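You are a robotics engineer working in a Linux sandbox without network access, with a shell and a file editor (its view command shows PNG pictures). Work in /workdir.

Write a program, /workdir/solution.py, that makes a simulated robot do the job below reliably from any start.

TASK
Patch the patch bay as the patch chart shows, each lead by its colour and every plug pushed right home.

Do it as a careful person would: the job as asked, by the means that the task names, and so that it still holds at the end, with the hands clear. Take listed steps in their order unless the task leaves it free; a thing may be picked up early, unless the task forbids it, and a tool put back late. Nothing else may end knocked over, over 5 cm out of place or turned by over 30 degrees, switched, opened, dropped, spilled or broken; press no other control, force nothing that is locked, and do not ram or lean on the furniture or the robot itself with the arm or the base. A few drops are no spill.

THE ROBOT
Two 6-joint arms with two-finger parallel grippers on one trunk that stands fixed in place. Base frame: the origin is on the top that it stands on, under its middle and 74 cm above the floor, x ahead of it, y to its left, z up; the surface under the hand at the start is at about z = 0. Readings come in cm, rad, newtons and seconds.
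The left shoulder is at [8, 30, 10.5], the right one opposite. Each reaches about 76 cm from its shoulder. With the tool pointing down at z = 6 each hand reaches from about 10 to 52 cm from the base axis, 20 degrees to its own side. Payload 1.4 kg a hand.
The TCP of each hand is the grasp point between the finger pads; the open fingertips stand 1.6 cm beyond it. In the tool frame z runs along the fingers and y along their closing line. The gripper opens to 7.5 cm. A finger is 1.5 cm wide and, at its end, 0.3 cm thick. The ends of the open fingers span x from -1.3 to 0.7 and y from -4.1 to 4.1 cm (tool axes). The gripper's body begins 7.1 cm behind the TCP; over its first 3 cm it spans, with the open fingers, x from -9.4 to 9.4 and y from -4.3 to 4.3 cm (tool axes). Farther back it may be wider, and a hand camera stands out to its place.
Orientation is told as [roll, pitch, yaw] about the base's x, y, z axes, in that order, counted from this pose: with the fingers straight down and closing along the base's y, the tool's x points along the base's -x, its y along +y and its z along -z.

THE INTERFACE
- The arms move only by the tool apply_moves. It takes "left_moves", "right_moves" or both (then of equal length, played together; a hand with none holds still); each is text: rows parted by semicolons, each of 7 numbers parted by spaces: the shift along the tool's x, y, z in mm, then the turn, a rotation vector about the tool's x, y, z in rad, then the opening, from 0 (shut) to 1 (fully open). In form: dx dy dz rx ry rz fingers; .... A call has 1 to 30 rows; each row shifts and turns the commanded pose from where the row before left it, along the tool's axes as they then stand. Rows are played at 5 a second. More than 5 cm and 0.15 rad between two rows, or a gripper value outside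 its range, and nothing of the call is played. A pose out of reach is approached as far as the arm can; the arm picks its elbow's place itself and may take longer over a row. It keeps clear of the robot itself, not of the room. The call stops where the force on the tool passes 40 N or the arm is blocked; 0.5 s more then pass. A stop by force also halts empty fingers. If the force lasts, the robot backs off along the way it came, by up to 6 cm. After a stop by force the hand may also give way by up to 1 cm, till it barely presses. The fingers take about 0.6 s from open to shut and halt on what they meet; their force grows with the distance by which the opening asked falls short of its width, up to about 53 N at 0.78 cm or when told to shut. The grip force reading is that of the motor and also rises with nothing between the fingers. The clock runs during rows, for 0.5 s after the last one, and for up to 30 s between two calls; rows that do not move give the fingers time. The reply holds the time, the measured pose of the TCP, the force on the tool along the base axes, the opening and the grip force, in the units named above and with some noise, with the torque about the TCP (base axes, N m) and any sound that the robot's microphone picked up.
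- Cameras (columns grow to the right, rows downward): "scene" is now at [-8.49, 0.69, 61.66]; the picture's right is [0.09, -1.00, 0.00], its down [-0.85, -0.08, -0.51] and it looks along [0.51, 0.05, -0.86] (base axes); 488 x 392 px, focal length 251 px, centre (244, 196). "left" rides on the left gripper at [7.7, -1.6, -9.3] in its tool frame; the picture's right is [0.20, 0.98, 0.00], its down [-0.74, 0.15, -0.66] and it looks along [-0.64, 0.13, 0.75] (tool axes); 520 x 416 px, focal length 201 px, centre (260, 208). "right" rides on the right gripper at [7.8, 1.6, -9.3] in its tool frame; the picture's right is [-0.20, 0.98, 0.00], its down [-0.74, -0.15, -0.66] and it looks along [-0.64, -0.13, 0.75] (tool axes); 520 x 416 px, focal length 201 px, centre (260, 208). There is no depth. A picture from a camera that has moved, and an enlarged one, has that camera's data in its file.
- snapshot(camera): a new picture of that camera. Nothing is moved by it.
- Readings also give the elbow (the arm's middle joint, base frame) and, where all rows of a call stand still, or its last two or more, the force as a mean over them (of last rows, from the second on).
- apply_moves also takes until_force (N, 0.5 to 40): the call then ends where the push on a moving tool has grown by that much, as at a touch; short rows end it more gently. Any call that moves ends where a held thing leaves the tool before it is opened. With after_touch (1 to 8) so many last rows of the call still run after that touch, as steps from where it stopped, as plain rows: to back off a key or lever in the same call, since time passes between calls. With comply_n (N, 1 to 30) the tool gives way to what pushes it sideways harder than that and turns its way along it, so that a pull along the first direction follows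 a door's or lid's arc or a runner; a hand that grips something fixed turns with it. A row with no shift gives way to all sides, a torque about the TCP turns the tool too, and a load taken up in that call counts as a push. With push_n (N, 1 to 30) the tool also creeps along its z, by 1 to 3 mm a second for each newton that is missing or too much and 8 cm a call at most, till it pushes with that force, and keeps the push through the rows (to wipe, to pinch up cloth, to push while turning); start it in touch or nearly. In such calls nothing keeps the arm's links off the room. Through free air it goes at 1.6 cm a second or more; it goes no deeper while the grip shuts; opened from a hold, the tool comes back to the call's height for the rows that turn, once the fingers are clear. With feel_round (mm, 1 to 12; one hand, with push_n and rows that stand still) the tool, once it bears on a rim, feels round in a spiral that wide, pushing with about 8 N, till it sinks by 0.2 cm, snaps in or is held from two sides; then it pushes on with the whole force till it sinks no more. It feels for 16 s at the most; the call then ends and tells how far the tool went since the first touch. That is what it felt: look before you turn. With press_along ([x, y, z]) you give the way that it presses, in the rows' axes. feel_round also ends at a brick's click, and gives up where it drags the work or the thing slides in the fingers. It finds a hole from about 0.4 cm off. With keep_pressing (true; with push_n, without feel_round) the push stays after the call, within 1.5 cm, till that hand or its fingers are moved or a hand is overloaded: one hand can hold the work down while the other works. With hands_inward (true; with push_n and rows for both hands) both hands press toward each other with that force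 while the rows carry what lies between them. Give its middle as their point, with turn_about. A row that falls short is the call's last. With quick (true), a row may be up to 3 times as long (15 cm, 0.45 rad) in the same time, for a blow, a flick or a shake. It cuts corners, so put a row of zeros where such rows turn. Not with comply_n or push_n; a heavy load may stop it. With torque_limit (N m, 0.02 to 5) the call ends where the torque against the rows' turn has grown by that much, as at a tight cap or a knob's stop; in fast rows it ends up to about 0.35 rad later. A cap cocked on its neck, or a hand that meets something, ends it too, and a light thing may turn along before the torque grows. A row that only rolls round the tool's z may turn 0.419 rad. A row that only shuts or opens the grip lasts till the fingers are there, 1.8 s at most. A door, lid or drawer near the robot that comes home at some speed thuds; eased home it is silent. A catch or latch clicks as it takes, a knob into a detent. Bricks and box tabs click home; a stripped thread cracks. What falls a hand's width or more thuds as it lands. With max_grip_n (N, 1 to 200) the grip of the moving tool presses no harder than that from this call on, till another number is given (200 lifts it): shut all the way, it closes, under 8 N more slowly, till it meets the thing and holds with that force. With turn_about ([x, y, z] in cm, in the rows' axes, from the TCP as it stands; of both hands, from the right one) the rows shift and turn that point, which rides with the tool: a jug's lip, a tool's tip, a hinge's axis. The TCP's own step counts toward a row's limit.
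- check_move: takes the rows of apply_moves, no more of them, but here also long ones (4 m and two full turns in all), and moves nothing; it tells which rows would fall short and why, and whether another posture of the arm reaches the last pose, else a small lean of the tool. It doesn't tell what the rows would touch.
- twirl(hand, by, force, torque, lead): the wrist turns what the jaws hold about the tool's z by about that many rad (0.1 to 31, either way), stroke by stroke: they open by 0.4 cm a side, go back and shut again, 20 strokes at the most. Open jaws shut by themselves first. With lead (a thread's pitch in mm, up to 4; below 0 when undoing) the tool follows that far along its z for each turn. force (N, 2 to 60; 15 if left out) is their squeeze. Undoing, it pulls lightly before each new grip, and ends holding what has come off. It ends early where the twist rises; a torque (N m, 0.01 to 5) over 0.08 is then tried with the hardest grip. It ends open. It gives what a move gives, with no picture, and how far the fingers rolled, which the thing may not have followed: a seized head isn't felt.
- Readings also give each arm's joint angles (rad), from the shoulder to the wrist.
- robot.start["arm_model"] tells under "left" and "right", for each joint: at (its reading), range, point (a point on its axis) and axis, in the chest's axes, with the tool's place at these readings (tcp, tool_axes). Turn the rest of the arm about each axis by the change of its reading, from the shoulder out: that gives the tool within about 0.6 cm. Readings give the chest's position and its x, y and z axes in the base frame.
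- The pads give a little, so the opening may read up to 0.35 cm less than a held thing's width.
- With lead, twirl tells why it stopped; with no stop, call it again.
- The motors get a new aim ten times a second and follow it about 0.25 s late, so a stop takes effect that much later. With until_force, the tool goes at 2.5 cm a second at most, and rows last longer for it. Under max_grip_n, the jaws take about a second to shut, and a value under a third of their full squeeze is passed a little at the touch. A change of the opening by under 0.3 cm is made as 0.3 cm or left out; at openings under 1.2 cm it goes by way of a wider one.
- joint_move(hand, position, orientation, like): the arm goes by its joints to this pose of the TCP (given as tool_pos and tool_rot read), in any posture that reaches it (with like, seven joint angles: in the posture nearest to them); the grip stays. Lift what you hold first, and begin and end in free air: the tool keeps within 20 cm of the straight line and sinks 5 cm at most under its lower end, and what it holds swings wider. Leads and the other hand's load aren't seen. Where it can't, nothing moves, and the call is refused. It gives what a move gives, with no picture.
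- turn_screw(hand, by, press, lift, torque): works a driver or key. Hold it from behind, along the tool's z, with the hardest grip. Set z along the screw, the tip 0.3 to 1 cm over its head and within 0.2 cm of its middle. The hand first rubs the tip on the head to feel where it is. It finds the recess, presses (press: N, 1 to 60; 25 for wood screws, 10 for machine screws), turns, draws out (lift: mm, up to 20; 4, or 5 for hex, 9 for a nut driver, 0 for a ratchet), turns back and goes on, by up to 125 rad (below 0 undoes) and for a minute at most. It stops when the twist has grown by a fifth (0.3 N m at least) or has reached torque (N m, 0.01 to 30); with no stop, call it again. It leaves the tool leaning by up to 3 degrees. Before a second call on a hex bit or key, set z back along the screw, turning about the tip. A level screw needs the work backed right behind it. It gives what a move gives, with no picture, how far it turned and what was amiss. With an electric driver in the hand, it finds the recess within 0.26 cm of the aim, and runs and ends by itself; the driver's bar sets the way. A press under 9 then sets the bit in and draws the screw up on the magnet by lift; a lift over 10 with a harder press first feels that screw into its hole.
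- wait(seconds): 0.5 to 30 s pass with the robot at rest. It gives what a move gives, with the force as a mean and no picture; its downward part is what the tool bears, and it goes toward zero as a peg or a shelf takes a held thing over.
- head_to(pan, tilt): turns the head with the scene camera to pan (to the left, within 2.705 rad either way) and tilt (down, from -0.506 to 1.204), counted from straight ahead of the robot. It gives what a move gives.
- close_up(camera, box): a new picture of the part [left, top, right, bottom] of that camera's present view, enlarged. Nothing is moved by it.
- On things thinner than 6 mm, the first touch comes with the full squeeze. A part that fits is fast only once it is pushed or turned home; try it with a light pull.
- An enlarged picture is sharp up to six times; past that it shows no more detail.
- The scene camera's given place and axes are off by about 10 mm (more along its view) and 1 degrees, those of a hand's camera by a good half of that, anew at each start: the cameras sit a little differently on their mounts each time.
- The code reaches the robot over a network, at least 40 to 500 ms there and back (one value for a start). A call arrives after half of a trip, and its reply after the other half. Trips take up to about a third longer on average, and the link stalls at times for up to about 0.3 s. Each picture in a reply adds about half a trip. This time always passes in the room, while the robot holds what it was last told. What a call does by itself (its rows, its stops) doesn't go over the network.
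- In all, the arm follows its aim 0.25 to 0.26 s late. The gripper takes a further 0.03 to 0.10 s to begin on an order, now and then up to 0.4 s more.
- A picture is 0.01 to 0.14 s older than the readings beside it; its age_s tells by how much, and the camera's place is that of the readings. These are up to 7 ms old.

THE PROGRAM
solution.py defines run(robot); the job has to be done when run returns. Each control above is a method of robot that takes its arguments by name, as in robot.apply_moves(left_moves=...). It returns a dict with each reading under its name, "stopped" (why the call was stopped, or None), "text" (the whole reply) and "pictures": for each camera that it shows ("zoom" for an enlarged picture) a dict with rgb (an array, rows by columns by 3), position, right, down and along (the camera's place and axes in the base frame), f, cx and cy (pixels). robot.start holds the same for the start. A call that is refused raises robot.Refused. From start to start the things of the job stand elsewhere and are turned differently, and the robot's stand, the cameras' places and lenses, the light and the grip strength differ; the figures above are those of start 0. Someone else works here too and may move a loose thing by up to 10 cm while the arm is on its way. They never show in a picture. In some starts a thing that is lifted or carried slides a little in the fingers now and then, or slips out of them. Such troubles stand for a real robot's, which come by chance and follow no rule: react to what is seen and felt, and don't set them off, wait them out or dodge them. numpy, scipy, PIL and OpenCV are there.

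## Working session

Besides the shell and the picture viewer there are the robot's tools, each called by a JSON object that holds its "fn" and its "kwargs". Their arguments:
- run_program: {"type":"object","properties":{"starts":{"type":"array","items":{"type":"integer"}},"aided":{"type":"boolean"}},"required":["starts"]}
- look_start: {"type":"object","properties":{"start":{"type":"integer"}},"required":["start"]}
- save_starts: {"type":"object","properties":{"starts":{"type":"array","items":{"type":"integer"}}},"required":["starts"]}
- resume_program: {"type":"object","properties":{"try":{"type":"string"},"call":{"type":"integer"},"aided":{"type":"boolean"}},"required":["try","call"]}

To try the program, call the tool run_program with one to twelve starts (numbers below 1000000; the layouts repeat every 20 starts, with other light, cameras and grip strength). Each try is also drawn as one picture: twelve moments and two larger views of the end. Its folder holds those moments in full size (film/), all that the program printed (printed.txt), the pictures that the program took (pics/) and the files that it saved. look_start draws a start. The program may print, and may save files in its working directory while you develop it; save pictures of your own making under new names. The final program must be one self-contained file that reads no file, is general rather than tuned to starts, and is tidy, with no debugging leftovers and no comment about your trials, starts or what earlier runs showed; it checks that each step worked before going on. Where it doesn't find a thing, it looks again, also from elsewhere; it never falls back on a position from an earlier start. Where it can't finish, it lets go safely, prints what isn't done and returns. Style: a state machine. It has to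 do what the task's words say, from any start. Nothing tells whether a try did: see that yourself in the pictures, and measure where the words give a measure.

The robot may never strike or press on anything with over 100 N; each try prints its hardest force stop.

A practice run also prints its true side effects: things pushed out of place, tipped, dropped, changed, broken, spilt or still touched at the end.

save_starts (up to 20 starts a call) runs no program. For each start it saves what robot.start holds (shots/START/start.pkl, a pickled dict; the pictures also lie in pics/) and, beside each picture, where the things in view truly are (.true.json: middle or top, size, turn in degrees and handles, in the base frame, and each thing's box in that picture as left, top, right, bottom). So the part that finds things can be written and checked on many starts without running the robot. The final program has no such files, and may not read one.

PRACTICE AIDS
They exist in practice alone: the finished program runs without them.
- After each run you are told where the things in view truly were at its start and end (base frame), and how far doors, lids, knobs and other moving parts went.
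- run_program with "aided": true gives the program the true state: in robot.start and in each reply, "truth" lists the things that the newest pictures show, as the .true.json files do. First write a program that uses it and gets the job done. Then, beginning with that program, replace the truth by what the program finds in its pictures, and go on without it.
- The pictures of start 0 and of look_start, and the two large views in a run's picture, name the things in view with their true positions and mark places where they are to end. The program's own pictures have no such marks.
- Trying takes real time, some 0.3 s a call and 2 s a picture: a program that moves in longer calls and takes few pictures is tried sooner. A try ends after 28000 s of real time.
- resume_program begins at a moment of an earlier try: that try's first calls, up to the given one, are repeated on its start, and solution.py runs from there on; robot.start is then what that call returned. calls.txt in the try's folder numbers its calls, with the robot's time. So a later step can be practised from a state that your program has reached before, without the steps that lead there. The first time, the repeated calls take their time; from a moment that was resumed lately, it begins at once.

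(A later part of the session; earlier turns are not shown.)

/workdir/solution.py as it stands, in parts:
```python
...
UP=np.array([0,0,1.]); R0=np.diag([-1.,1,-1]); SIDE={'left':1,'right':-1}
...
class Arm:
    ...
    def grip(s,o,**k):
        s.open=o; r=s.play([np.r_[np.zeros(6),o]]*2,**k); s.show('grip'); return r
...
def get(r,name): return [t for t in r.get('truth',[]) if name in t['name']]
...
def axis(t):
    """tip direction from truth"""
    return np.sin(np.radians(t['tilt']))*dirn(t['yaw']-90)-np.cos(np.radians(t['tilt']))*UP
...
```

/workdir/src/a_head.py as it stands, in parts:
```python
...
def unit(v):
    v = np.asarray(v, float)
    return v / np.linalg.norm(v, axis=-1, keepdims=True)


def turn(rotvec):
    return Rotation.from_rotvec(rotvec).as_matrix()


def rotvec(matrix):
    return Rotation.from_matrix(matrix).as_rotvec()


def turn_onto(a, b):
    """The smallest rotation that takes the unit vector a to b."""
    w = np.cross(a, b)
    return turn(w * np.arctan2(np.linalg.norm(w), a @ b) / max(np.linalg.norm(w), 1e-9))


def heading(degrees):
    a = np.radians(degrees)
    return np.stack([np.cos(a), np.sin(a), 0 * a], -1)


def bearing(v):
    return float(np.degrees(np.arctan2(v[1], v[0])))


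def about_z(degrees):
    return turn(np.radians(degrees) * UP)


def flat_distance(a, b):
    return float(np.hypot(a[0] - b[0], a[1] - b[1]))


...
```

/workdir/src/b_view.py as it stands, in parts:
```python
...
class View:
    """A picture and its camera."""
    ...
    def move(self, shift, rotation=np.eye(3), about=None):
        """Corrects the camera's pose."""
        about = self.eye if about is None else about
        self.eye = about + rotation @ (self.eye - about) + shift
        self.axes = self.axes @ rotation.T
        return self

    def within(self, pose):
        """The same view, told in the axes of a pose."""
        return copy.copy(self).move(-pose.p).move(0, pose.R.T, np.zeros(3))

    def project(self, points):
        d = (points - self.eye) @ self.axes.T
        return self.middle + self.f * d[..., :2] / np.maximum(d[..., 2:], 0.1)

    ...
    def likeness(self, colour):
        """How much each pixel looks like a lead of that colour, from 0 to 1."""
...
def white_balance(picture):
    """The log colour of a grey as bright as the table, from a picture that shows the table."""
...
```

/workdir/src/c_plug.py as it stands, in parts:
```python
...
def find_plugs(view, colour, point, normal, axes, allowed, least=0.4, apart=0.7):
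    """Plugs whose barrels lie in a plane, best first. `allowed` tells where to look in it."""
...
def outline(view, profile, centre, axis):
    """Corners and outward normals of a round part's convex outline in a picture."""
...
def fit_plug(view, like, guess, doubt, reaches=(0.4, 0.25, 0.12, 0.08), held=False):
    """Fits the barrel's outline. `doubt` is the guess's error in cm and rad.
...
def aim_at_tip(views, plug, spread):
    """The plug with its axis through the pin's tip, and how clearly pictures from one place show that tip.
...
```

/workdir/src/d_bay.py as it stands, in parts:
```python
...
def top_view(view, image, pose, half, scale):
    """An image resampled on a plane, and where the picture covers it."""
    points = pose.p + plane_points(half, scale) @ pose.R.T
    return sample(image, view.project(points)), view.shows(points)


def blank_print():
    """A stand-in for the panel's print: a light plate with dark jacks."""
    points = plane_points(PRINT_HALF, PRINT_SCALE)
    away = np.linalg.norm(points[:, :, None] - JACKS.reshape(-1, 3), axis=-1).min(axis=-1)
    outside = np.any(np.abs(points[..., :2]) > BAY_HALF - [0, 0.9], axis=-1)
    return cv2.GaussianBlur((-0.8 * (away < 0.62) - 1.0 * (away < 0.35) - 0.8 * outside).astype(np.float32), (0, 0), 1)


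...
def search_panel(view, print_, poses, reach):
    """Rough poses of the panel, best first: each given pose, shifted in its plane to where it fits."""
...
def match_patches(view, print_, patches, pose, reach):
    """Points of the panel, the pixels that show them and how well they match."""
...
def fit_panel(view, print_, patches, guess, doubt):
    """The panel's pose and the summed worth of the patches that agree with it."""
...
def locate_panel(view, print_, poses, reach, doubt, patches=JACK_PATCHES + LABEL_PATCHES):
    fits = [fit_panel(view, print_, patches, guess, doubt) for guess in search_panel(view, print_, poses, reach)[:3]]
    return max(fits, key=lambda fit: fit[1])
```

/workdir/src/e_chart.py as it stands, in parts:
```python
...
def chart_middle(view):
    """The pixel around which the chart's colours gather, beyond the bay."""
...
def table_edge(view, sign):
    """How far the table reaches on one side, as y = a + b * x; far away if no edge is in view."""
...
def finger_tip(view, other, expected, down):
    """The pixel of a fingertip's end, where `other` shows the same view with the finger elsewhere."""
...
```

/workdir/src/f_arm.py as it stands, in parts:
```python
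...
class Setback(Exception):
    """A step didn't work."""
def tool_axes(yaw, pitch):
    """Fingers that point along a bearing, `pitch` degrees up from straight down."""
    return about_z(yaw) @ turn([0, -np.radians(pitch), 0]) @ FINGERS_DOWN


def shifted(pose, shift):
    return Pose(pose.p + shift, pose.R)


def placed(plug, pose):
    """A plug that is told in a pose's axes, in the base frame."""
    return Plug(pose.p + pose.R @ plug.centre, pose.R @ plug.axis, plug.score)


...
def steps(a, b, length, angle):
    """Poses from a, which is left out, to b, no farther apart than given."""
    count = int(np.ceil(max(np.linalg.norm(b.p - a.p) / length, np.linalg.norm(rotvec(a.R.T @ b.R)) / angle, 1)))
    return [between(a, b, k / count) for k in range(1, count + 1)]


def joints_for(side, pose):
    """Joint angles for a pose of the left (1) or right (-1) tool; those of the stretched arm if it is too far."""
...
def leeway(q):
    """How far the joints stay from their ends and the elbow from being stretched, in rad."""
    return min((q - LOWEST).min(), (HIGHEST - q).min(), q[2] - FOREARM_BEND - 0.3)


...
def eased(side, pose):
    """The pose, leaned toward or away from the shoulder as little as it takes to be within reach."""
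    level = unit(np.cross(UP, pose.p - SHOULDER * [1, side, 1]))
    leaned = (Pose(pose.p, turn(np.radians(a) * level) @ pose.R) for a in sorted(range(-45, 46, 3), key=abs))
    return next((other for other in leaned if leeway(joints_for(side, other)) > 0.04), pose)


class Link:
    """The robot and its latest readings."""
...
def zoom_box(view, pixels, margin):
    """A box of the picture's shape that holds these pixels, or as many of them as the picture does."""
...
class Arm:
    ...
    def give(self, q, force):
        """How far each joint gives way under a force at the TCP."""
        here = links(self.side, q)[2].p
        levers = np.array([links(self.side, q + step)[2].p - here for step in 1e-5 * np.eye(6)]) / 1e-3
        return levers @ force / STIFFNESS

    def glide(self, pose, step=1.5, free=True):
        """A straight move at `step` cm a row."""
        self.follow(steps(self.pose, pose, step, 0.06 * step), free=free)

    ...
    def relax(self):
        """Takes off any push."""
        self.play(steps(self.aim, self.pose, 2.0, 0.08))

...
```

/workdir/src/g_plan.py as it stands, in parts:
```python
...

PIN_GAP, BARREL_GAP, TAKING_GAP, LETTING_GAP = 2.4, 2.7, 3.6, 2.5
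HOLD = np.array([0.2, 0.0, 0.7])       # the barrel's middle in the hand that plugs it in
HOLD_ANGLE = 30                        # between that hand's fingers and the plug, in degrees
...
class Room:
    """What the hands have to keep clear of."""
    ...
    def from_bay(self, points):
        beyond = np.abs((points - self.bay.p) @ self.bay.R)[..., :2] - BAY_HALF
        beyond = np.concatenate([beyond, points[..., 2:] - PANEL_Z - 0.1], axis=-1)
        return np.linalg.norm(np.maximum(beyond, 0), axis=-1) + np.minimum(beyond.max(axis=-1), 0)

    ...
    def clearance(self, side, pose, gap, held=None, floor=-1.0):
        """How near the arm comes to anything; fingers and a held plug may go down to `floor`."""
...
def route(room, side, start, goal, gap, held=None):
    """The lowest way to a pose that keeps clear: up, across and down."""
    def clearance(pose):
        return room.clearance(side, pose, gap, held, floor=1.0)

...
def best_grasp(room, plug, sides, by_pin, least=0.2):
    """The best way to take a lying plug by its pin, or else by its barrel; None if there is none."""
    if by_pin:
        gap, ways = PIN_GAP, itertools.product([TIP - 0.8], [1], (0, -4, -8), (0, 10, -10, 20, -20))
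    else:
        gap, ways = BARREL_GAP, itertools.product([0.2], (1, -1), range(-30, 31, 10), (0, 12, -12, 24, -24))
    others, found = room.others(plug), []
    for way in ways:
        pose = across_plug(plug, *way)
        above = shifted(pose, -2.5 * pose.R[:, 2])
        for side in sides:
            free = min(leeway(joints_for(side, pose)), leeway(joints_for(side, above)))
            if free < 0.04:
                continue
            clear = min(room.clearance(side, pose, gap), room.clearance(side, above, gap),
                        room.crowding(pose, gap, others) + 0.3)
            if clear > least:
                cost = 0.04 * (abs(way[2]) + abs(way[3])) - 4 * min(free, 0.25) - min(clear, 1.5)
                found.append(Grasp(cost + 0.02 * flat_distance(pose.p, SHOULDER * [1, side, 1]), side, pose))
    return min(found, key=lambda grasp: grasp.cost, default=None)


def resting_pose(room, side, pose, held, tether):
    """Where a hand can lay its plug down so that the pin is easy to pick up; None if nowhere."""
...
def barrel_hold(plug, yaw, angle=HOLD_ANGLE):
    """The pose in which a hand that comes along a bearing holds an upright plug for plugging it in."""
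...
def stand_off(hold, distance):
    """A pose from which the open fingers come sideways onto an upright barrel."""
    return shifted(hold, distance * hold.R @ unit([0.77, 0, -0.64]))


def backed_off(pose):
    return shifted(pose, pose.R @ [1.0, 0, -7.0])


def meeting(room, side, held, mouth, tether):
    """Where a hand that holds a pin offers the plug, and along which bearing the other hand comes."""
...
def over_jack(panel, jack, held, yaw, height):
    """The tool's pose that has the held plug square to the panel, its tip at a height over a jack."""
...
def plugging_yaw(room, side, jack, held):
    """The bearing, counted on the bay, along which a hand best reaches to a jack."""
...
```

```bash
cd /workdir; python - <<'E'
s=open('/workdir/src/b_view.py').read()
s=s.replace('''    def project(self''','''    def placed(self, pose):
        """A view that is told in a pose's axes, in the base frame."""
        return copy.copy(self).move(pose.p, pose.R, np.zeros(3))

    def project(self''')
open('/workdir/src/b_view.py','w').write(s)
s=open('/workdir/src/g_plan.py').read()
s=s.replace("PIN_GAP, BARREL_GAP, TAKING_GAP, LETTING_GAP = 2.4, 2.7, 3.6, 2.5","PIN_GAP, BARREL_GAP, LOOKING_GAP, LETTING_GAP = 2.2, 2.6, 3.5, 2.5").replace("TAKING_GAP","LOOKING_GAP")
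s=s.replace("room.clearance(side, above, gap),","room.clearance(side, above, LOOKING_GAP),")
open('/workdir/src/g_plan.py','w').write(s)
E
cat > src/h_eyes.py <<'E'
# ---------------------------------------------------------------- looking

HEAD_TILT = 0.95
ALL_ROUND = heading(np.arange(0, 360, 7.5))
FINGER_TIP = np.array([0.45, 0.12, FINGER_END])     # the corner that the camera sees, beyond half the gap


def level_pose(pose):
    return Pose(np.array([*pose.p[:2], PANEL_Z]), about_z(bearing(pose.R[:, 0])))


def fan(axis, about, degrees):
    return turn(np.radians(degrees)[:, None] * about) @ axis


class Head:
    """The scene camera, set level by the bay's panel."""

    def __init__(self, link, tilt):
        self.link = link
        link.robot.head_to(pan=0.0, tilt=tilt)
        picture = link.picture('scene')
        self.tone = white_balance(picture)
        self.lens = View(picture, self.tone)
        self.shift, self.rotation = np.zeros(3), np.eye(3)

    def look(self, points=None, margin=0, pixels=None):
        if points is not None:
            pixels = self.lens.project(points)
        box = None if pixels is None else zoom_box(self.lens, pixels, margin)
        return View(self.link.picture('scene', box), self.tone).move(self.shift, self.rotation)

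    def look_at_bay(self, bay):
        corners = np.array([[x, y, 0] for x in (-9, 9) for y in (-16, 16)])
        return self.look(bay.p + corners @ bay.R.T)

    def find_bay(self, print_, patches, last=None):
        """The panel's pose and the view that shows it."""
        for anew in (last is None, True):
            if anew:
                poses = [Pose(np.array([32, 0, PANEL_Z]), about_z(a)) for a in range(-45, 46, 3)]
                last = search_panel(self.look(), print_, poses, 16)[0]
            view = self.look_at_bay(last)
            poses = [Pose(last.p, about_z(a) @ last.R) for a in (-3, 0, 3)]
            panel, worth = locate_panel(view, print_, poses, 6, (2, 0.03), patches)
            note('scene bay', panel.p, round(bearing(panel.R[:, 0]), 1), round(worth, 1))  #DBG
            if worth > 6:
                return panel, view
        raise Setback("the bay isn't in view")

    def set_level(self, panel):
        self.rotation = turn_onto(panel.R[:, 2], UP)
        middle = self.lens.eye + self.rotation @ (panel.p - self.lens.eye)
        self.shift = UP * (PANEL_Z - middle[2])
        self.lens.move(self.shift, self.rotation)
        return level_pose(Pose(middle, self.rotation @ panel.R))

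    def read_chart(self):
        middle = chart_middle(self.lens)
        for half in (70, 95, 55):
            found = read_chart(self.look(pixels=[middle + [15, 0]], margin=np.array([half, 1])))
            if found:
                return found[0]
        raise Setback("the chart can't be read")


def lying_plugs(view, room, colour, near=None, reach=np.inf):
    """Plugs of a colour that lie on the table or on the bay, in a view."""
    def hidden(points, height):
        """Whether the line of sight to these points passes through a plugged-in plug or the bay."""
        behind = np.zeros(len(points), bool)
        for z in np.arange(height + 0.5, 11.1, 1.0):
            on_way = points + (view.eye - points) * ((z - points[:, 2:]) / (view.eye[2] - points[:, 2:]))
            behind |= room.from_bay(on_way) < -1.0
            for jack, plugged in room.seated.items():
                if plugged == colour and z > PANEL_Z:
                    behind |= np.linalg.norm((on_way - room.mouth(jack))[:, :2], axis=1) < 1.4
        return behind

    found = []
    for height in (BARREL_RADIUS, PANEL_Z + BARREL_RADIUS):
        def allowed(points):
            off = room.from_bay(points * [1, 1, 0] + PANEL_Z * UP)
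            fits = (off > -0.05) & (points[:, 0] > 4) & (points[:, 0] < 54) if height < PANEL_Z else off < 0.01
            if near is not None:
                fits &= np.linalg.norm((points - near)[:, :2], axis=1) < reach
            return fits & ~hidden(points, height)

        anchor = np.array([*(room.bay.p if near is None else near)[:2], height])
        found += find_plugs(view, colour, anchor, UP, ALL_ROUND, allowed)
    return best_apart(found)


def best_apart(plugs):
    """The plugs by their score, without those that repeat a better one."""
    kept = []
    for plug in sorted(plugs, key=lambda plug: -plug.score):
        if all(flat_distance(plug.centre, other.centre) > 1.3 for other in kept):
            kept.append(plug)
    return kept


def calibrate(arm):
    """Finds where the hand's camera really sits, by where it shows the fingertips at two openings."""
    views, tips = [], []
    for gap in (STROKE, 2.5):
        arm.grip(gap)
        views.append(arm.look([FINGER_TIP * [1, 0, 1]], 5.5))
        tips.append([FINGER_TIP * [1, y, 1] + [0, y * arm.gap / 2, 0] for y in (-1, 1)])
    seen = []
    for view, other, pair in zip(views, views[::-1], tips):
        for tip in pair:
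            down = unit(view.project(tip - [0.5, 0, 1]) - view.project(tip))
            pixel = finger_tip(view, other, view.project(tip), down)
            if pixel is not None:
                seen.append((view, tip, pixel))
    mark(views[1], 'fingers', points=[p for _, _, p in seen])  #DBG
    if len(seen) < 3:
        return False
    fit = least_squares(lambda x: np.concatenate([view.project(tip - x) - pixel for view, tip, pixel in seen]),
                        np.zeros(3), loss='soft_l1')
    note('mount', arm.hand, fit.x, fit.fun)  #DBG
    if np.median(np.abs(fit.fun)) > 3 or np.linalg.norm(fit.x) > 2:
        return False
    arm.mount = arm.mount + fit.x
    return True


def sight_plug(arm, colour, guess, reach, lying):
    """A plug's pose from a close look of a hand at where it should be; None if it isn't there."""
    pose = arm.pose
    view = arm.look([within(guess, pose).centre], reach + 2.4).placed(pose)
    normal = UP if lying else unit(guess.centre - view.eye)
    axes = fan(guess.axis, normal, np.arange(-36, 37, 6))
    if not lying:
        aside = unit(np.cross(normal, guess.axis))
        axes = np.vstack([axes @ turn(lean * aside).T for lean in (-0.35, 0, 0.35)])
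    found = find_plugs(view, colour, guess.centre, normal, axes,
                       lambda points: np.linalg.norm(points - guess.centre, axis=1) < reach, 0.15, 0.3 * lying)
    like = view.likeness(colour)
    fits = [fit_plug(view, like, plug, (0.5, 0.1) if lying else (1.0, 0.25)) for plug in found[:3]]
    fits = [plug._replace(score=plug.score * rough.score ** 0.3) for plug, rough in zip(fits, found)]
    best = max(fits, key=lambda plug: plug.score - 0.08 * np.linalg.norm(plug.centre - guess.centre), default=None)
    mark(view, 'lying' if lying else 'offer', fits[:1] if best is None else [best])  #DBG
    note('sight', [round(p.score, 2) for p in found[:3]], best and (best.score, best.centre - guess.centre, *within(best, pose)[:2]))  #DBG
    return best if best is not None and best.score > 0.35 else None


class Held:
    """The plug in the hand that plugs it in, in that tool's axes, as its camera shows it."""

    def __init__(self, arm, colour, plug):
        self.arm, self.colour, self.plug, self.views = arm, colour, plug, []

    @property
    def root(self):
        return self.plug.centre + BARREL_HALF * self.plug.axis

    @property
    def tip(self):
        return self.plug.centre + TIP * self.plug.axis

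    def follow(self, view):
        """Finds the barrel's front again, and tells whether it has moved in the fingers."""
        like = view.likeness(self.colour)
        guesses = [self.plug._replace(centre=self.plug.centre + d * self.plug.axis) for d in (0, -0.5, 0.5, -1.0, 1.0)]
        fits = [fit_plug(view, like, guesses[0], (0.3, 0.03), (0.25, 0.12, 0.08), True)]
        if fits[0].score < 0.85:
            fits += [fit_plug(view, like, guess, (0.4, 0.08), held=True) for guess in guesses]
        fit = max(fits, key=lambda plug: plug.score)
        if fit.score < 0.45:
            mark(view, 'lost', [fit])  #DBG
            raise Setback(f"the {self.colour} plug isn't to be seen in the fingers")
        shift = fit.centre + BARREL_HALF * fit.axis - self.root
        moved = np.linalg.norm(np.cross(shift, unit(self.root - view.eye))) > 0.08
        note('follow', round(fit.score, 2), shift, 'MOVED' * int(moved))  #DBG
        if moved:
            self.plug, self.views = fit, []
        return moved

    def measure(self):
        """Looks closely at the plug while its tip is in free air."""
        if not 0.9 < self.arm.gap < 1.6:
            raise Setback(f'the {self.colour} plug has left the fingers')
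        view = self.arm.look([self.root + 0.9 * self.plug.axis], 2.6)
        self.follow(view)
        self.views.append(view)
        like = view.likeness(self.colour)
        plug = fit_plug(view, like, self.plug, (0.5, 0.03), (0.12, 0.08), True)
        plug = aim_at_tip(self.views, plug, 0.11)
        plug = fit_plug(view, like, plug, (0.5, 0.003), (0.08,), True)
        self.plug = aim_at_tip(self.views, plug, 0.03)
        mark(view, 'held', [self.plug])  #DBG
        note('held', self.plug.centre, np.degrees([np.arctan2(*self.plug.axis[[0, 2]]), self.plug.axis[1]]), 'tip', self.tip, round(self.plug.score, 2))  #DBG


class Target:
    """A jack as the plugging hand's camera shows it.

    The hand is turned a few degrees from its readings; `skew` is that turn, found by the level panel.
    """

    def __init__(self, arm, room, print_, jack):
        self.arm, self.room, self.print_, self.jack = arm, room, print_, jack
        self.panel, self.skew = room.bay, np.eye(3)

    @property
    def mouth(self):
        return self.panel.p + self.panel.R @ JACKS[self.jack]

    @property
    def hand(self):
        pose = self.arm.pose
        return Pose(pose.p, self.skew @ pose.R)

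    def offset(self, point):
        """Where a point of the tool is, from the jack's mouth."""
        return self.hand.p + self.hand.R @ point - self.mouth

    def pose(self, plug, yaw, height, aside=0.0):
        """The pose to ask of the arm for the plug's tip to stand at that height over the jack."""
        pose = over_jack(self.panel, self.jack, plug, yaw, height)
        return Pose(pose.p + aside, self.skew.T @ pose.R)

    def adopt(self, panel, hand):
        upright = turn_onto(panel.R[:, 2], UP)
        self.skew = upright @ self.skew
        self.panel = Pose(hand.p + upright @ (panel.p - hand.p), upright @ panel.R)

    def search(self):
        """Finds the panel in the whole picture, though the bay may have been moved."""
        hand = self.hand
        view = self.arm.look().placed(hand)
        found = []
        for reach, yaws in ((3, (-4, 0, 4)), (13, range(-20, 21, 5))):
            turns = [turn(np.radians(angles)) for angles in itertools.product((-4, 0, 4), (-4, 0, 4), yaws)]
            poses = [Pose(hand.p + Q @ (self.panel.p - hand.p), Q @ self.panel.R) for Q in turns]
            found.append(locate_panel(view, self.print_, poses, reach, (1.0, 0.06)))
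            best = max(found, key=lambda fit: fit[1])[0]
            found += [fit_panel(view, self.print_, JACK_PATCHES + LABEL_PATCHES, shifted(best, y * best.R[:, 1]), (1, 0.03))
                      for y in (-8, -4, 4, 8)]
            found.sort(key=lambda fit: -fit[1])
            panel, worth = found[0]
            rival = max([w for other, w in found if np.linalg.norm(other.p - panel.p) > 2], default=0)
            note('search', reach, round(worth, 1), round(rival, 1), panel.p - self.panel.p, np.degrees(rotvec(panel.R @ self.panel.R.T)))  #DBG
            if worth > 4.5 and worth > rival + 0.8:
                mark(view, 'panel', panel=panel)  #DBG
                return self.adopt(panel, hand)
        mark(view, 'nopanel', panel=panel)  #DBG
        raise Setback("the hand's camera doesn't find the panel")

    def look(self, held):
        """A look at the jack and the plug together. Tells whether the plug has moved in the fingers."""
        hand = self.hand
        inward = self.panel.p + self.panel.R @ (JACKS[self.jack] * [0, 0.7, 0])
        spots = (np.array([self.mouth, inward]) - hand.p) @ hand.R
        close = self.arm.look([*spots, held.root - 0.5 * held.plug.axis], 3.0)
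        moved = held.follow(close)
        patches = JACK_PATCHES + LABEL_PATCHES
        panel, worth = fit_panel(close.placed(hand), self.print_, patches, self.panel, (0.5, 0.015))
        if worth < 4:
            panel, worth = fit_panel(self.arm.look().placed(hand), self.print_, patches, self.panel, (0.5, 0.02))
        if worth < 3.5:
            self.search()
        else:
            self.adopt(panel, hand)
        mark(close.placed(self.hand), 'jack', [placed(held.plug, self.hand)], self.panel, self.mouth)  #DBG
        note('jack', round(worth, 1), 'tip', self.offset(held.tip), 'root', self.offset(held.root), 'skew', np.degrees(rotvec(self.skew)))  #DBG
        return moved


E
cat > src/k_job.py <<'E'
# ---------------------------------------------------------------- the job

PUSHES = (10, 16, 20, 24, 24, 26)      # newtons, one for each round of rocking
TRIES = 7                              # setbacks that one lead may cost


class State(enum.Enum):
    SET_UP = enum.auto()
    SURVEY = enum.auto()
    APPROACH = enum.auto()
    PICK = enum.auto()
    SHIFT = enum.auto()
    HAND_OVER = enum.auto()
    AIM = enum.auto()
    ENTER = enum.auto()
    PRESS = enum.auto()
    RELEASE = enum.auto()
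    RECOVER = enum.auto()
    DONE = enum.auto()


class Patcher:
    """The state machine. Each state is a method that returns the next one."""

    def __init__(self, robot):
        self.link = Link(robot)
        self.arms = {arm.side: arm for arm in (Arm(self.link, 'left'), Arm(self.link, 'right'))}
        self.room = Room(Pose(np.array([200.0, 0, PANEL_Z]), np.eye(3)), [])
        self.head = self.chart = self.print_ = None
        self.setbacks = Counter()
        self.colour = self.jack = self.plug = self.by_pin = self.giver = self.grasp = None
        self.held = self.target = self.yaw = None
        self.carried = {}      # the plug that a hand holds, in its axes, by side

    def run(self):
        state = State.SET_UP
        while state is not State.DONE:
            note('=====', state.name, self.colour, self.jack, self.link.readings['clock'])  #DBG
            try:
                state = getattr(self, state.name.lower())()
            except (Setback, self.link.robot.Refused) as trouble:
                print(f'{state.name}: {trouble}')
                note('SETBACK', state.name, trouble)  #DBG
                self.setbacks[self.colour] += 1
                state = State.RECOVER
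        self.report()

    def report(self):
        if self.chart is None:
            print('Not done: the bay and its chart were not made out, so nothing is patched.')
            return
        left = [f'{colour} in {("back", "front")[row]} jack {column + 1}'
                for colour in self.chart for row, column in self.open_jacks(colour)]
        print('Not done: ' + ', '.join(left) if left else 'All leads are patched.')

    # -- helpers

    def open_jacks(self, colour):
        """The jacks that a lead still has to go into; the front one first, which leaves it more slack."""
        return [jack for jack in ((1, self.chart[colour][1]), (0, self.chart[colour][0])) if jack not in self.room.seated]

    def tether(self):
        """The top of the present lead's other plug, if that is plugged in."""
        return next((self.room.mouth(jack) + 4 * UP for jack, colour in self.room.seated.items()
                     if colour == self.colour), None)

    def travel(self, arm, goal):
        gap = max(arm.gap, arm.opening * STROKE)
        arm.follow(route(self.room, arm.side, arm.pose, goal, gap, self.carried.get(arm.side)))

    def park(self, arm):
        goal = Pose(np.array([26.0, 30.0 * arm.side, 32.0]), tool_axes(0, 65))
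        if np.linalg.norm(arm.pose.p - goal.p) > 3:
            self.travel(arm, goal)

    def back_off(self, arm, shift):
        arm.glide(eased(arm.side, shifted(arm.pose, shift)), 2.0)

    def lay_down(self, arm):
        """Puts the hand's plug on the table where it can be picked up again."""
        held = self.carried[arm.side]
        lay = resting_pose(self.room, arm.side, arm.pose, held, self.tether())
        if lay is None:
            raise Setback('there is no free place for the plug')
        self.travel(arm, shifted(lay, 2.5 * UP))
        arm.glide(lay, 1.0)
        arm.grip(BARREL_GAP)
        del self.carried[arm.side]
        self.back_off(arm, 4 * UP)

    def check_grip(self, arm, low, high):
        if not low < arm.gap < high:
            self.carried.pop(arm.side, None)
            raise Setback(f"the {arm.hand} hand hasn't got the {self.colour} plug: its fingers are {arm.gap} cm apart")

    # -- states

    def set_up(self):
        """Clears the view, then reads the bay and the chart."""
        for arm in self.arms.values():
            self.park(arm)
            for lean in (-0.3, -0.3, None):
                if calibrate(arm) or lean is None:
                    break
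                arm.glide(Pose(arm.pose.p, arm.pose.R @ turn([0, -lean, 0])))
        self.head = Head(self.link, HEAD_TILT - 0.08 * self.setbacks[None])
        panel, view = self.head.find_bay(blank_print(), JACK_PATCHES)
        self.print_ = top_view(view, view.grey, panel, PRINT_HALF, PRINT_SCALE)[0]
        bay = self.head.set_level(panel)
        self.room = Room(bay, [table_edge(self.head.lens, side) for side in (1, -1)])
        self.chart = self.head.read_chart()
        print('Chart (back jack, front jack):', {colour: (a + 1, b + 1) for colour, (a, b) in self.chart.items()})
        note('edges', self.room.edges)  #DBG
        return State.SURVEY

    def survey(self):
        """Checks the bay, finds the loose plugs and chooses the next one."""
        self.colour = None
        for arm in self.arms.values():
            self.park(arm)
        self.check_bay()
        wanted = [colour for colour in self.chart if self.open_jacks(colour) and self.setbacks[colour] < TRIES]
        if not wanted:
            return State.DONE
        views = [self.head.look(np.array([[x, y * side, 0] for x in (8, 50) for y in (-4, 50)])) for side in (1, -1)]
        self.room.loose = [(colour, plug) for colour in self.chart if self.open_jacks(colour) for plug in best_apart(
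            [plug for view in views for plug in lying_plugs(view, self.room, colour)])[:len(self.open_jacks(colour))]]
        for view in views: mark(view, 'survey', [p for _, p in self.room.loose], whole=True)  #DBG
        note('loose', [(c, p.centre.round(1).tolist(), round(bearing(p.axis)), round(p.score, 2)) for c, p in self.room.loose])  #DBG
        choices = []
        for colour, plug in self.room.loose:
            for by_pin in (True, False):
                grasp = best_grasp(self.room, plug, (1, -1), by_pin, 0.2 if by_pin else -0.2)
                if grasp is not None and colour in wanted:
                    cost = (grasp.cost + 2 * (not by_pin) + 2 * len(self.open_jacks(colour)) + self.setbacks[colour]
                            + 0.04 * abs(plug.centre[1]) + 12 * max(0.6 - plug.score, 0))
                    choices.append((cost, colour, plug, by_pin, self.arms[grasp.side]))
        if not choices:
            self.colour = min(wanted, key=lambda colour: self.setbacks[colour])
            raise Setback(f'no {self.colour} plug is in view and within reach')
        _, self.colour, self.plug, self.by_pin, self.giver = min(choices, key=lambda choice: choice[0])
        self.jack = self.open_jacks(self.colour)[0]
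        return State.APPROACH

    def check_bay(self):
        """Finds the bay again, and takes a jack that shows empty off the list of those done."""
        panel, view = self.head.find_bay(self.print_, JACK_PATCHES + LABEL_PATCHES, self.room.bay)
        self.room.bay = level_pose(panel)
        mark(view, 'bay', panel=panel, whole=True)  #DBG
        for jack in list(self.room.seated):
            patch = (*JACKS[jack][:2], 1.0, 1.0)
            worths = match_patches(view, self.print_, [patch], panel, 0.25)[2]
            if worths.max(initial=0) > 0.85:
                print(f'The {self.room.seated.pop(jack)} plug has come out of its jack.')

    def plan_grasp(self):
        for self.by_pin in ((True, False) if self.by_pin else (False,)):
            self.grasp = best_grasp(self.room, self.plug, [self.giver.side], self.by_pin, 0.0 if self.by_pin else -0.3)
            if self.grasp is not None:
                note('grasp', self.by_pin, round(self.grasp.cost, 1), self.giver.hand, self.grasp.pose.p, self.grasp.pose.R[:, 2])  #DBG
                return self.grasp.pose
        raise Setback(f'the {self.colour} plug lies where the {self.giver.hand} hand cannot take it')

    def adopt_plug(self, seen):
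        """Takes a better sight of the chosen plug, which lies flat, for the last one."""
        self.room.loose = [(colour, plug) for colour, plug in self.room.loose if plug is not self.plug]
        self.plug = seen._replace(axis=heading(bearing(seen.axis)))

    def approach(self):
        """Brings the hand over the plug, and follows the plug if it has been moved."""
        arm = self.giver
        arm.opening = LOOKING_GAP / STROKE
        for _ in range(3):
            pose = self.plan_grasp()
            hovers = [eased(arm.side, shifted(pose, pose.R @ [x, 0, z])) for x, z in ((-3.5, -7), (0, -7), (2, -7), (0, -11))]
            self.travel(arm, max(hovers, key=lambda hover: min(self.room.clearance(arm.side, hover, LOOKING_GAP), 1.5)))
            view, expected = arm.look().placed(arm.pose), self.plug
            found = lying_plugs(view, self.room, self.colour, expected.centre, 13)
            mark(view, 'hover', found, whole=True)  #DBG
            note('hover', [((p.centre - expected.centre).round(1).tolist(), round(bearing(p.axis)), round(p.score, 2)) for p in found])  #DBG
            if not found:
                break
            self.adopt_plug(max(found, key=lambda plug: plug.score - 0.1 * min(flat_distance(plug.centre, expected.centre), 4)))
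            if flat_distance(self.plug.centre, expected.centre) < 3 and self.plug.axis @ expected.axis > 0.9:
                return State.PICK
        raise Setback(f"the {self.colour} plug isn't where it was seen")

    def pick(self):
        """Takes the plug by its pin, or by its barrel if it first has to be laid elsewhere."""
        arm = self.giver
        for _ in range(3):
            pose = self.plan_grasp()
            above = shifted(pose, -2.5 * pose.R[:, 2])
            if np.linalg.norm(rotvec(arm.pose.R.T @ pose.R)) > 0.6:
                self.travel(arm, shifted(above, 2 * UP))
            arm.glide(above, 2.0)
            seen = sight_plug(arm, self.colour, self.plug, 2.0, True)
            if seen is None:
                raise Setback(f"the {self.colour} plug isn't under the hand")
            rest = self.plug.centre[2]
            self.adopt_plug(seen._replace(centre=np.array([*seen.centre[:2], rest])))
            pose = self.plan_grasp()
            if np.linalg.norm(pose.p - 2.5 * pose.R[:, 2] - arm.pose.p) < 1.8 and np.linalg.norm(rotvec(arm.pose.R.T @ pose.R)) < 0.3:
                break
        arm.opening = (PIN_GAP if self.by_pin else BARREL_GAP) / STROKE
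        lower = UP * (0.35 + np.clip(rest - seen.centre[2], 0, 0.5))
        near = shifted(pose, -1.8 * pose.R[:, 2])
        arm.follow(steps(arm.pose, near, 0.6, 0.06) + steps(near, shifted(pose, -lower), 0.6, 0.06), free=False)
        arm.grip(0)
        self.check_grip(arm, *((0.3, 0.8) if self.by_pin else (1.0, 1.6)))
        self.carried[arm.side] = within(self.plug, pose)
        self.draw_out(arm)
        self.check_grip(arm, *((0.3, 0.8) if self.by_pin else (1.0, 1.6)))
        return State.HAND_OVER if self.by_pin else State.SHIFT

    def draw_out(self, arm):
        """Lifts the plug; a lead that may be caught under the bay is first drawn out lengthwise."""
        path = steps(arm.pose, eased(arm.side, shifted(arm.pose, 2.2 * UP)), 1.2, 0.1)
        if self.tether() is None and self.room.from_bay(self.plug.centre - 15 * self.plug.axis) < 6:
            for _ in range(6):
                pose = eased(arm.side, shifted(path[-1], 1.5 * self.plug.axis))
                if (pose.R[:, 2] @ path[0].R[:, 2] < 0.93 or leeway(joints_for(arm.side, pose)) < 0.04
                        or self.room.clearance(arm.side, pose, arm.gap, self.carried[arm.side]) < 1):
                    break
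                path.append(pose)
        arm.follow(path)

    def shift(self):
        """Lays a plug that is held by its barrel where its pin can be taken."""
        self.lay_down(self.giver)
        self.setbacks[self.colour] += 0.5
        return State.SURVEY

    def hand_over(self):
        """Stands the plug up and passes it to the other hand, which takes it by the barrel."""
        giver, taker = self.giver, self.arms[-self.giver.side]
        way = meeting(self.room, giver.side, self.carried[giver.side], self.room.mouth(self.jack), self.tether())
        note('meeting', way.give.p, way.yaw)  #DBG
        self.travel(giver, way.give)
        self.check_grip(giver, 0.3, 0.8)
        plug = placed(self.carried[giver.side], giver.pose)
        planned = barrel_hold(plug, way.yaw)
        taker.opening = LOOKING_GAP / STROKE
        self.travel(taker, stand_off(planned, 5))
        for distance, reach in ((2.2, 3.5), (0, 1.5), (0, 1.2), (0, 1.2)):
            plug = sight_plug(taker, self.colour, plug, reach, False)
            if plug is None:
                raise Setback(f"the {self.colour} plug isn't standing in the {giver.hand} hand")
            seen = within(plug, taker.pose)
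            if np.all(np.abs(seen.centre - HOLD) < [0.3, 0.25, 0.3]):
                break
            x, _, z = within(plug, planned).axis
            hold = barrel_hold(plug, way.yaw, np.clip(np.degrees(np.arctan2(x, z)), HOLD_ANGLE - 5, HOLD_ANGLE + 6))
            taker.glide(stand_off(hold, distance), 1.0)
        else:
            seen = within(plug, taker.pose)
        taker.grip(0)
        self.check_grip(taker, 1.1, 1.5)
        giver.grip(LETTING_GAP)
        del self.carried[giver.side]
        self.carried[taker.side] = seen._replace(centre=seen.centre * [1, 0, 1], axis=unit(seen.axis * [1, 0, 1]))
        giver.glide(backed_off(giver.pose), 2.0)
        self.park(giver)
        self.held = Held(taker, self.colour, self.carried[taker.side])
        self.target = Target(taker, self.room, self.print_, self.jack)
        self.held.measure()
        return State.AIM

    def aim(self):
        """Brings the plug's tip square over its jack."""
        held, target, arm = self.held, self.target, self.held.arm
        for _ in range(3):
            self.carried[arm.side] = held.plug
            self.yaw = plugging_yaw(self.room, arm.side, self.jack, held.plug)
            self.travel(arm, target.pose(held.plug, self.yaw, 3.2))
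            held.measure()
            target.search()
            if np.linalg.norm(target.offset(held.tip)[:2]) < 2.5:
                return State.ENTER
            self.room.bay = level_pose(target.panel)
        raise Setback("the hand doesn't get over the jack")

    def come_down(self):
        """Lowers the tip to just over the jack, setting it right on the way."""
        held, target, arm = self.held, self.target, self.held.arm
        for _ in range(4):
            arm.glide(target.pose(held.plug, self.yaw, 1.7), 1.2)
            if target.look(held):
                held.measure()
            arm.glide(target.pose(held.plug, self.yaw, 0.7), 0.5)
            if not target.look(held) and np.linalg.norm(target.offset(held.tip)[:2]) < 0.22:
                return

    def depth(self):
        """How deep the pin is in its jack, by the last look."""
        return PIN_LENGTH - self.target.offset(self.held.root)[2]

    def enter(self):
        """Sets the tip into the jack's mouth. After a miss it sweeps any cable off the jack, and feels round."""
        held, target, arm = self.held, self.target, self.held.arm
        for attempt in range(6):
            self.come_down()

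            def tip_at(height, aside=0.0):
                return target.pose(held.plug, self.yaw, height, aside)

            path = [tip_at(0.45), tip_at(0.3)]
            if attempt > 0 and attempt % 2 == 0:
                side = 1.5 * heading(bearing(target.panel.R[:, 0]) + 45 + 90 * attempt / 2)
                path = [tip_at(0.8, side), tip_at(0.3, side)] + [tip_at(0.1, k * side) for k in np.linspace(1, -0.5, 7)]
                path += [tip_at(0.3, -0.2 * side), tip_at(0.3)]
            path += [tip_at(height) for height in (0, -0.3, -0.7, -1.1)]
            if attempt % 2:
                path += [tip_at(-1.1, 0.025 * k * heading(45 * k)) for k in range(1, 21)] + [tip_at(-1.1)]
            arm.follow(path, free=False)
            target.look(held)
            if self.depth() > 0.5 and np.linalg.norm(target.offset(held.root)[:2]) < 0.8:
                return State.PRESS
            self.back_off(arm, 2.0 * UP)
            held.measure()
        raise Setback(f"the {self.colour} plug doesn't find its jack")

    def press(self):
        """Rocks the plug about the jack's mouth under a growing push till it is home."""
        held, target, arm = self.held, self.target, self.held.arm
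        for push in PUSHES:
            upright = target.pose(held.plug, self.yaw, -min(self.depth() + 0.4, PIN_LENGTH + 0.2))
            rocks = [np.radians(4) * heading(45 * k) for k in range(9)]
            path = [Pose(target.mouth + turn(w) @ (upright.p - target.mouth), turn(w) @ upright.R)
                    for w in (np.zeros(3), *rocks, np.zeros(3))]
            arm.follow(path, push=-push * UP)
            snapped = 'snap' in arm.heard
            target.look(held)
            note('press', push, 'snap' * snapped, round(self.depth(), 2))  #DBG
            if self.depth() > PIN_LENGTH - (0.4 if snapped else 0.08):
                return State.RELEASE
        raise Setback(f"the {self.colour} plug doesn't go home")

    def release(self):
        """Lets go of the plug and makes sure that it stands home."""
        held, target, arm = self.held, self.target, self.held.arm
        arm.relax()
        arm.grip(LETTING_GAP)
        del self.carried[arm.side]
        self.room.seated[self.jack] = self.colour
        target.look(held)
        note('released', round(self.depth(), 2))  #DBG
        self.back_off(arm, arm.pose.R @ [0, 0, -3.0] + 4 * UP)
        return State.SURVEY

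    def recover(self):
        """Frees both hands, laying a held plug on the table."""
        for arm in sorted(self.arms.values(), key=lambda arm: arm.side in self.carried):
            arm.relax()
            if arm.side in self.carried and arm.gap > 0.25:
                held = self.carried[arm.side]
                try:
                    if placed(held, arm.pose).centre[2] < PANEL_Z + TIP + 1:
                        self.back_off(arm, 4.5 * UP)
                    self.lay_down(arm)
                except Setback as trouble:
                    print(f'RECOVER: {trouble}')
            self.carried.pop(arm.side, None)
            if arm.pose.p[2] < 25:
                arm.grip(LETTING_GAP)
                self.back_off(arm, arm.pose.R @ [1.0, 0, -4.0])
                self.park(arm)
        if self.setbacks[None] >= TRIES:
            return State.DONE
        return State.SET_UP if self.chart is None else State.SURVEY


def run(robot):
    Patcher(robot).run()
E
cat > src/x_debug.py <<'E'


import os
np.set_printoptions(precision=2, suppress=True, linewidth=250)
_LOG = None
_N = [0]
def _fmt(x):
    if isinstance(x, (float, np.floating)): return '%.2f' % x
    if isinstance(x, (tuple, list)): return '(' + ' '.join(_fmt(y) for y in x) + ')'
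    return str(x)
def note(*a):
    global _LOG
    if _LOG is None: _LOG = open('log.txt', 'w')
    print(*[_fmt(x) for x in a], file=_LOG, flush=True)
def note_move(arm, r):
    ex = [l[:160] for l in r['text'].split('\n') if not l.startswith(('clock', 'left_', 'right_', 'chest', 'head', 'left joints', 'right joints'))]
    note('  mv', '%.1f' % r['clock'], arm.hand[0], arm.pose.p, 'lag', arm.aim.p - arm.pose.p, 'F', np.round(r[arm.hand + '_force']).astype(int), 'gap', arm.gap, *ex)
def mark(view, tag, plugs=(), panel=None, mouth=None, points=(), whole=False):
    im = np.clip(view.rgb[:, :, ::-1] * 1.35, 0, 255).astype(np.uint8).copy(); col = (255, 255, 0)
    ip = lambda p: tuple(int(np.clip(round(x * 16), -1e6, 1e6)) for x in p)
    for p in plugs:
        for pr in (BARREL, PIN):
            c, _ = outline(view, pr, p.centre, p.axis); cv2.polylines(im, [np.round(c * 16).astype(np.int32)], True, col, 1, cv2.LINE_AA, 4)
    if panel is not None:
        for j in JACKS.reshape(-1, 3):
            c = view.project(panel.p + (j + 0.33 * heading(np.arange(0, 360, 30))) @ panel.R.T)
            cv2.polylines(im, [np.round(np.clip(c, -9999, 9999) * 16).astype(np.int32)], True, (255, 0, 255), 1, cv2.LINE_AA, 4)
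    for p in points: cv2.circle(im, ip(p), 40, col, 1, cv2.LINE_AA, 4)
    _N[0] += 1
    cv2.imwrite('m%03d_%s.jpg' % (_N[0], tag), im, [cv2.IMWRITE_JPEG_QUALITY, 88]); note('  pic', _N[0], tag)
E
cat > build.sh <<'E'
#!/bin/bash
cd /workdir
if [ "$1" = final ]; then cat src/[a-k]_*.py | grep -v '#DBG' > solution.py; else cat src/[a-y]_*.py $1 > solution.py; fi
python -m pyflakes solution.py 2>/dev/null; python -c "import solution"
E
chmod +x build.sh; cat > t.py <<'E'
_open=Patcher.open_jacks
_survey=Patcher.survey
def _s(self):
    if len(self.room.seated)>=2 or sum(self.setbacks.values())>=2: return State.DONE
    return _survey(self)
Patcher.survey=_s
E
./build.sh t.py; python -c "import pyflakes" 
```

```text
Traceback (most recent call last):
  File "<string>", line 1, in <module>
    import pyflakes
ModuleNotFoundError: No module named 'pyflakes'
```

{"fn": "run_program", "kwargs": {"starts": [0,1,2,3]}}

```text
start 0: the program ran to its end; ended at 131 s after 88 calls; force stops 0; side effects: none; picture: runs/027_start0/film.png
truly, at the start (base frame, cm): red lead middle [45.4, 23.0, 0.3]; red plug middle [35.0, 24.9, 0.7], turned -80.0 degrees; red plug middle [35.7, 20.6, 0.7], turned -80.0 degrees; blue lead middle [33.9, 16.0, 0.3]; blue plug middle [24.6, 23.0, 0.7], turned -116.0 degrees; blue plug middle [22.7, 19.1, 0.7], turned -116.0 degrees; yellow lead middle [27.5, -20.2, 0.3]; yellow plug middle [16.5, -16.4, 0.7], turned -98.0 degrees; yellow plug middle [15.9, -20.7, 0.7], turned -98.0 degrees; green lead middle [40.2, -30.8, 0.3]; green plug middle [29.1, -27.3, 0.7], turned -97.0 degrees; green plug middle [28.6, -31.6, 0.7], turned -97.0 degrees; white lead middle [43.0, 34.5, 0.3]; white plug middle [33.2, 40.7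, 0.7], turned -111.0 degrees; white plug middle [31.6, 36.6, 0.7], turned -111.0 degrees; tailpiece middle [43.1, -39.0, 0.7], turned -90.0 degrees
truly, at the end (base frame, cm): red lead middle [45.4, 23.0, 0.3]; red plug middle [35.0, 24.9, 0.7], turned -80.0 degrees; red plug middle [35.7, 20.6, 0.7], turned -80.0 degrees; blue lead middle [33.9, 16.0, 0.3]; blue plug middle [24.6, 23.0, 0.7], turned -116.0 degrees; blue plug middle [22.7, 19.1, 0.7], turned -116.0 degrees; yellow lead middle [32.4, -10.1, 7.6]; yellow plug middle [32.1, -5.9, 6.4], turned 35.0 degrees; yellow plug middle [18.5, -10.6, 1.8], turned -83.0 degrees; green lead middle [40.2, -30.8, 0.3]; green plug middle [29.1, -27.3, 0.7], turned -97.0 degrees; green plug middle [28.6, -31.6, 0.7], turned -97.0 degrees; white lead middle [43.0, 34.5, 0.3]; white plug middle [33.2, 40.7, 0.7], turned -111.0 degrees; white plug middle [31.6, 36.6, 0.7], turned -111.0 degrees; guitar bridge middle [30.5, -39.0, 0.7], turned -90.0 degrees
Chart (back jack, front jack): {'red': (1, 3), 'blue': (2, 1), 'yellow': (3, 5), 'green': (5, 2), 'white': (6, 4)}
PICK: the right hand hasn't got the yellow plug: its fingers are 1.26 cm apart
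PICK: the right hand hasn't got the yellow plug: its fingers are 1.26 cm apart
Not done: red in front jack 3, red in back jack 1, blue in front jack 1, blue in back jack 2, yellow in back jack 3, green in front jack 2, green in back jack 5, white in front jack 4, white in back jack 6

start 1: the program ran to its end; ended at 82 s after 54 calls; force stops 0; side effects: none; picture: runs/027_start1/film.png
truly, at the start (base frame, cm): red lead middle [49.3, 16.9, 0.3]; red plug middle [38.4, 20.9, 0.7], turned -99.0 degrees; red plug middle [37.7, 16.5, 0.7], turned -99.0 degrees; blue lead middle [35.7, 20.7, 0.3]; blue plug middle [24.4, 23.4, 0.7], turned -92.0 degrees; blue plug middle [24.3, 19.0, 0.7], turned -92.0 degrees; yellow lead middle [44.9, -23.4, 0.3]; yellow plug middle [34.0, -21.5, 0.7], turned -69.0 degrees; yellow plug middle [35.5, -25.6, 0.7], turned -69.0 degrees; green lead middle [39.1, -36.0, 0.3]; green plug middle [28.8, -30.7, 0.7], turned -106.0 degrees; green plug middle [27.6, -34.9, 0.7], turned -106.0 degrees; white lead middle [51.6, 33.1, 0.3]; white plug middle [40.1, 34.3, 0.7], turned -85.0 degrees; white plug middle [40.5, 29.9, 0.7], turned -85.0 degrees; tailpiece middle [43.1, -44.0, 0.7], turned -90.0 degrees
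truly, at the end (base frame, cm): red lead middle [49.3, 16.9, 0.3]; red plug middle [38.4, 20.9, 0.7], turned -99.0 degrees; red plug middle [37.7, 16.4, 0.7], turned -99.0 degrees; blue lead middle [35.8, 20.9, 0.3]; blue plug middle [24.4, 23.4, 0.7], turned -92.0 degrees; blue plug middle [24.4, 18.6, 0.7], turned -89.0 degrees; yellow lead middle [44.9, -23.4, 0.3]; yellow plug middle [34.0, -21.5, 0.7], turned -69.0 degrees; yellow plug middle [35.5, -25.6, 0.7], turned -69.0 degrees; green lead middle [39.1, -36.0, 0.3]; green plug middle [28.8, -30.7, 0.7], turned -106.0 degrees; green plug middle [27.6, -34.9, 0.7], turned -106.0 degrees; white lead middle [51.6, 33.1, 0.3]; white plug middle [40.1, 34.3, 0.7], turned -85.0 degrees; white plug middle [40.5, 29.9, 0.7], turned -85.0 degrees; guitar bridge middle [30.5, -44.0, 0.7], turned -90.0 degrees
Chart (back jack, front jack): {'red': (1, 3), 'blue': (2, 1), 'yellow': (3, 5), 'green': (5, 2), 'white': (6, 4)}
PICK: the left hand hasn't got the blue plug: its fingers are 1.18 cm apart
PICK: the left hand hasn't got the red plug: its fingers are 1.23 cm apart
Not done: red in front jack 3, red in back jack 1, blue in front jack 1, blue in back jack 2, yellow in front jack 5, yellow in back jack 3, green in front jack 2, green in back jack 5, white in front jack 4, white in back jack 6

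start 2: the program ran to its end; ended at 95 s after 58 calls; force stops 0; side effects: none; picture: runs/027_start2/film.png
truly, at the start (base frame, cm): red lead middle [38.8, 14.8, 0.3]; red plug middle [29.6, 21.9, 0.7], turned -117.0 degrees; red plug middle [27.6, 18.0, 0.7], turned -117.0 degrees; blue lead middle [53.9, 33.0, 0.3]; blue plug middle [42.4, 34.5, 0.7], turned -86.0 degrees; blue plug middle [42.6, 30.1, 0.7], turned -86.0 degrees; yellow lead middle [28.2, -6.4, 0.3]; yellow plug middle [16.6, -5.3, 0.7], turned -84.0 degrees; yellow plug middle [17.0, -9.7, 0.7], turned -84.0 degrees; green lead middle [52.4, -30.7, 0.3]; green plug middle [42.0, -25.6, 0.7], turned -105.0 degrees; green plug middle [40.8, -29.8, 0.7], turned -105.0 degrees; white lead middle [54.1, 39.7, 0.3]; white plug middle [43.2, 43.6, 0.7], turned -99.0 degrees; white plug middle [42.5, 39.2, 0.7], turned -99.0 degrees; tailpiece middle [43.1, -39.0, 0.7], turned -90.0 degrees
truly, at the end (base frame, cm): red lead middle [35.1, 17.1, 0.3]; red plug middle [27.2, 24.2, 0.7], turned -116.0 degrees; red plug middle [23.4, 21.3, 0.7], turned -116.0 degrees; blue lead middle [53.9, 33.0, 0.3]; blue plug middle [42.4, 34.5, 0.7], turned -86.0 degrees; blue plug middle [42.6, 30.1, 0.7], turned -86.0 degrees; yellow lead middle [25.3, -3.2, 0.5]; yellow plug middle [16.6, -5.5, 0.7], turned -83.0 degrees; yellow plug middle [15.6, -1.7, 0.7], turned -20.0 degrees; green lead middle [52.4, -30.7, 0.3]; green plug middle [42.0, -25.6, 0.7], turned -105.0 degrees; green plug middle [40.8, -29.8, 0.7], turned -105.0 degrees; white lead middle [54.1, 39.7, 0.3]; white plug middle [43.2, 43.6, 0.7], turned -99.0 degrees; white plug middle [42.5, 39.2, 0.7], turned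 -99.0 degrees; guitar bridge middle [30.5, -39.0, 0.7], turned -90.0 degrees
Chart (back jack, front jack): {'red': (1, 3), 'blue': (2, 1), 'yellow': (3, 5), 'green': (5, 2), 'white': (6, 4)}
HAND_OVER: the yellow plug isn't standing in the right hand
RECOVER: there is no free place for the plug
PICK: the left arm didn't get there: out of reach
RECOVER: there is no free place for the plug
Not done: red in front jack 3, red in back jack 1, blue in front jack 1, blue in back jack 2, yellow in front jack 5, yellow in back jack 3, green in front jack 2, green in back jack 5, white in front jack 4, white in back jack 6

start 3: the program ran to its end; ended at 155 s after 101 calls; force stops 0; side effects: none; picture: runs/027_start3/film.png
truly, at the start (base frame, cm): red lead middle [27.8, 14.2, 0.9]; red plug middle [21.3, 13.4, 0.7], turned -118.0 degrees; red plug middle [19.3, 9.6, 0.7], turned -118.0 degrees; blue lead middle [50.2, 29.6, 0.3]; blue plug middle [39.8, 34.8, 0.7], turned -106.0 degrees; blue plug middle [38.6, 30.6, 0.7], turned -106.0 degrees; yellow lead middle [29.4, -9.8, 0.3]; yellow plug middle [18.1, -12.6, 0.7], turned -65.0 degrees; yellow plug middle [20.0, -16.6, 0.7], turned -65.0 degrees; green lead middle [35.8, -32.5, 0.3]; green plug middle [25.3, -27.7, 0.7], turned -104.0 degrees; green plug middle [24.2, -31.9, 0.7], turned -104.0 degrees; white lead middle [33.8, 22.9, 0.3]; white plug middle [25.3, 30.8, 0.7], turned -122.0 degrees; white plug middle [23.0, 27.1, 0.7], turned -122.0 degrees; tailpiece middle [43.1, -39.0, 0.7], turned -90.0 degrees
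truly, at the end (base frame, cm): red lead middle [30.4, 3.5, 7.3]; red plug middle [29.5, -1.8, 0.7], turned -160.0 degrees; red plug middle [33.7, 1.0, 6.4], turned 158.0 degrees; blue lead middle [50.2, 29.6, 0.3]; blue plug middle [39.8, 34.8, 0.7], turned -106.0 degrees; blue plug middle [38.6, 30.6, 0.7], turned -106.0 degrees; yellow lead middle [27.6, -12.1, 0.3]; yellow plug middle [15.2, -18.0, 0.7], turned -66.0 degrees; yellow plug middle [20.1, -16.8, 0.7], turned -64.0 degrees; green lead middle [35.8, -32.5, 0.3]; green plug middle [25.3, -27.7, 0.7], turned -104.0 degrees; green plug middle [24.2, -31.9, 0.7], turned -104.0 degrees; white lead middle [33.8, 22.9, 0.3]; white plug middle [25.3, 30.8, 0.7], turned -122.0 degrees; white plug middle [23.0, 27.1, 0.7], turned -122.0 degrees; guitar bridge middle [30.5, -39.0, 0.7], turned -90.0 degrees
Chart (back jack, front jack): {'red': (1, 3), 'blue': (2, 1), 'yellow': (3, 5), 'green': (5, 2), 'white': (6, 4)}
PICK: the right arm didn't get there: out of reach
RECOVER: there is no free place for the plug
PICK: the white plug isn't under the hand
Not done: red in back jack 1, blue in front jack 1, blue in back jack 2, yellow in front jack 5, yellow in back jack 3, green in front jack 2, green in back jack 5, white in front jack 4, white in back jack 6
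```

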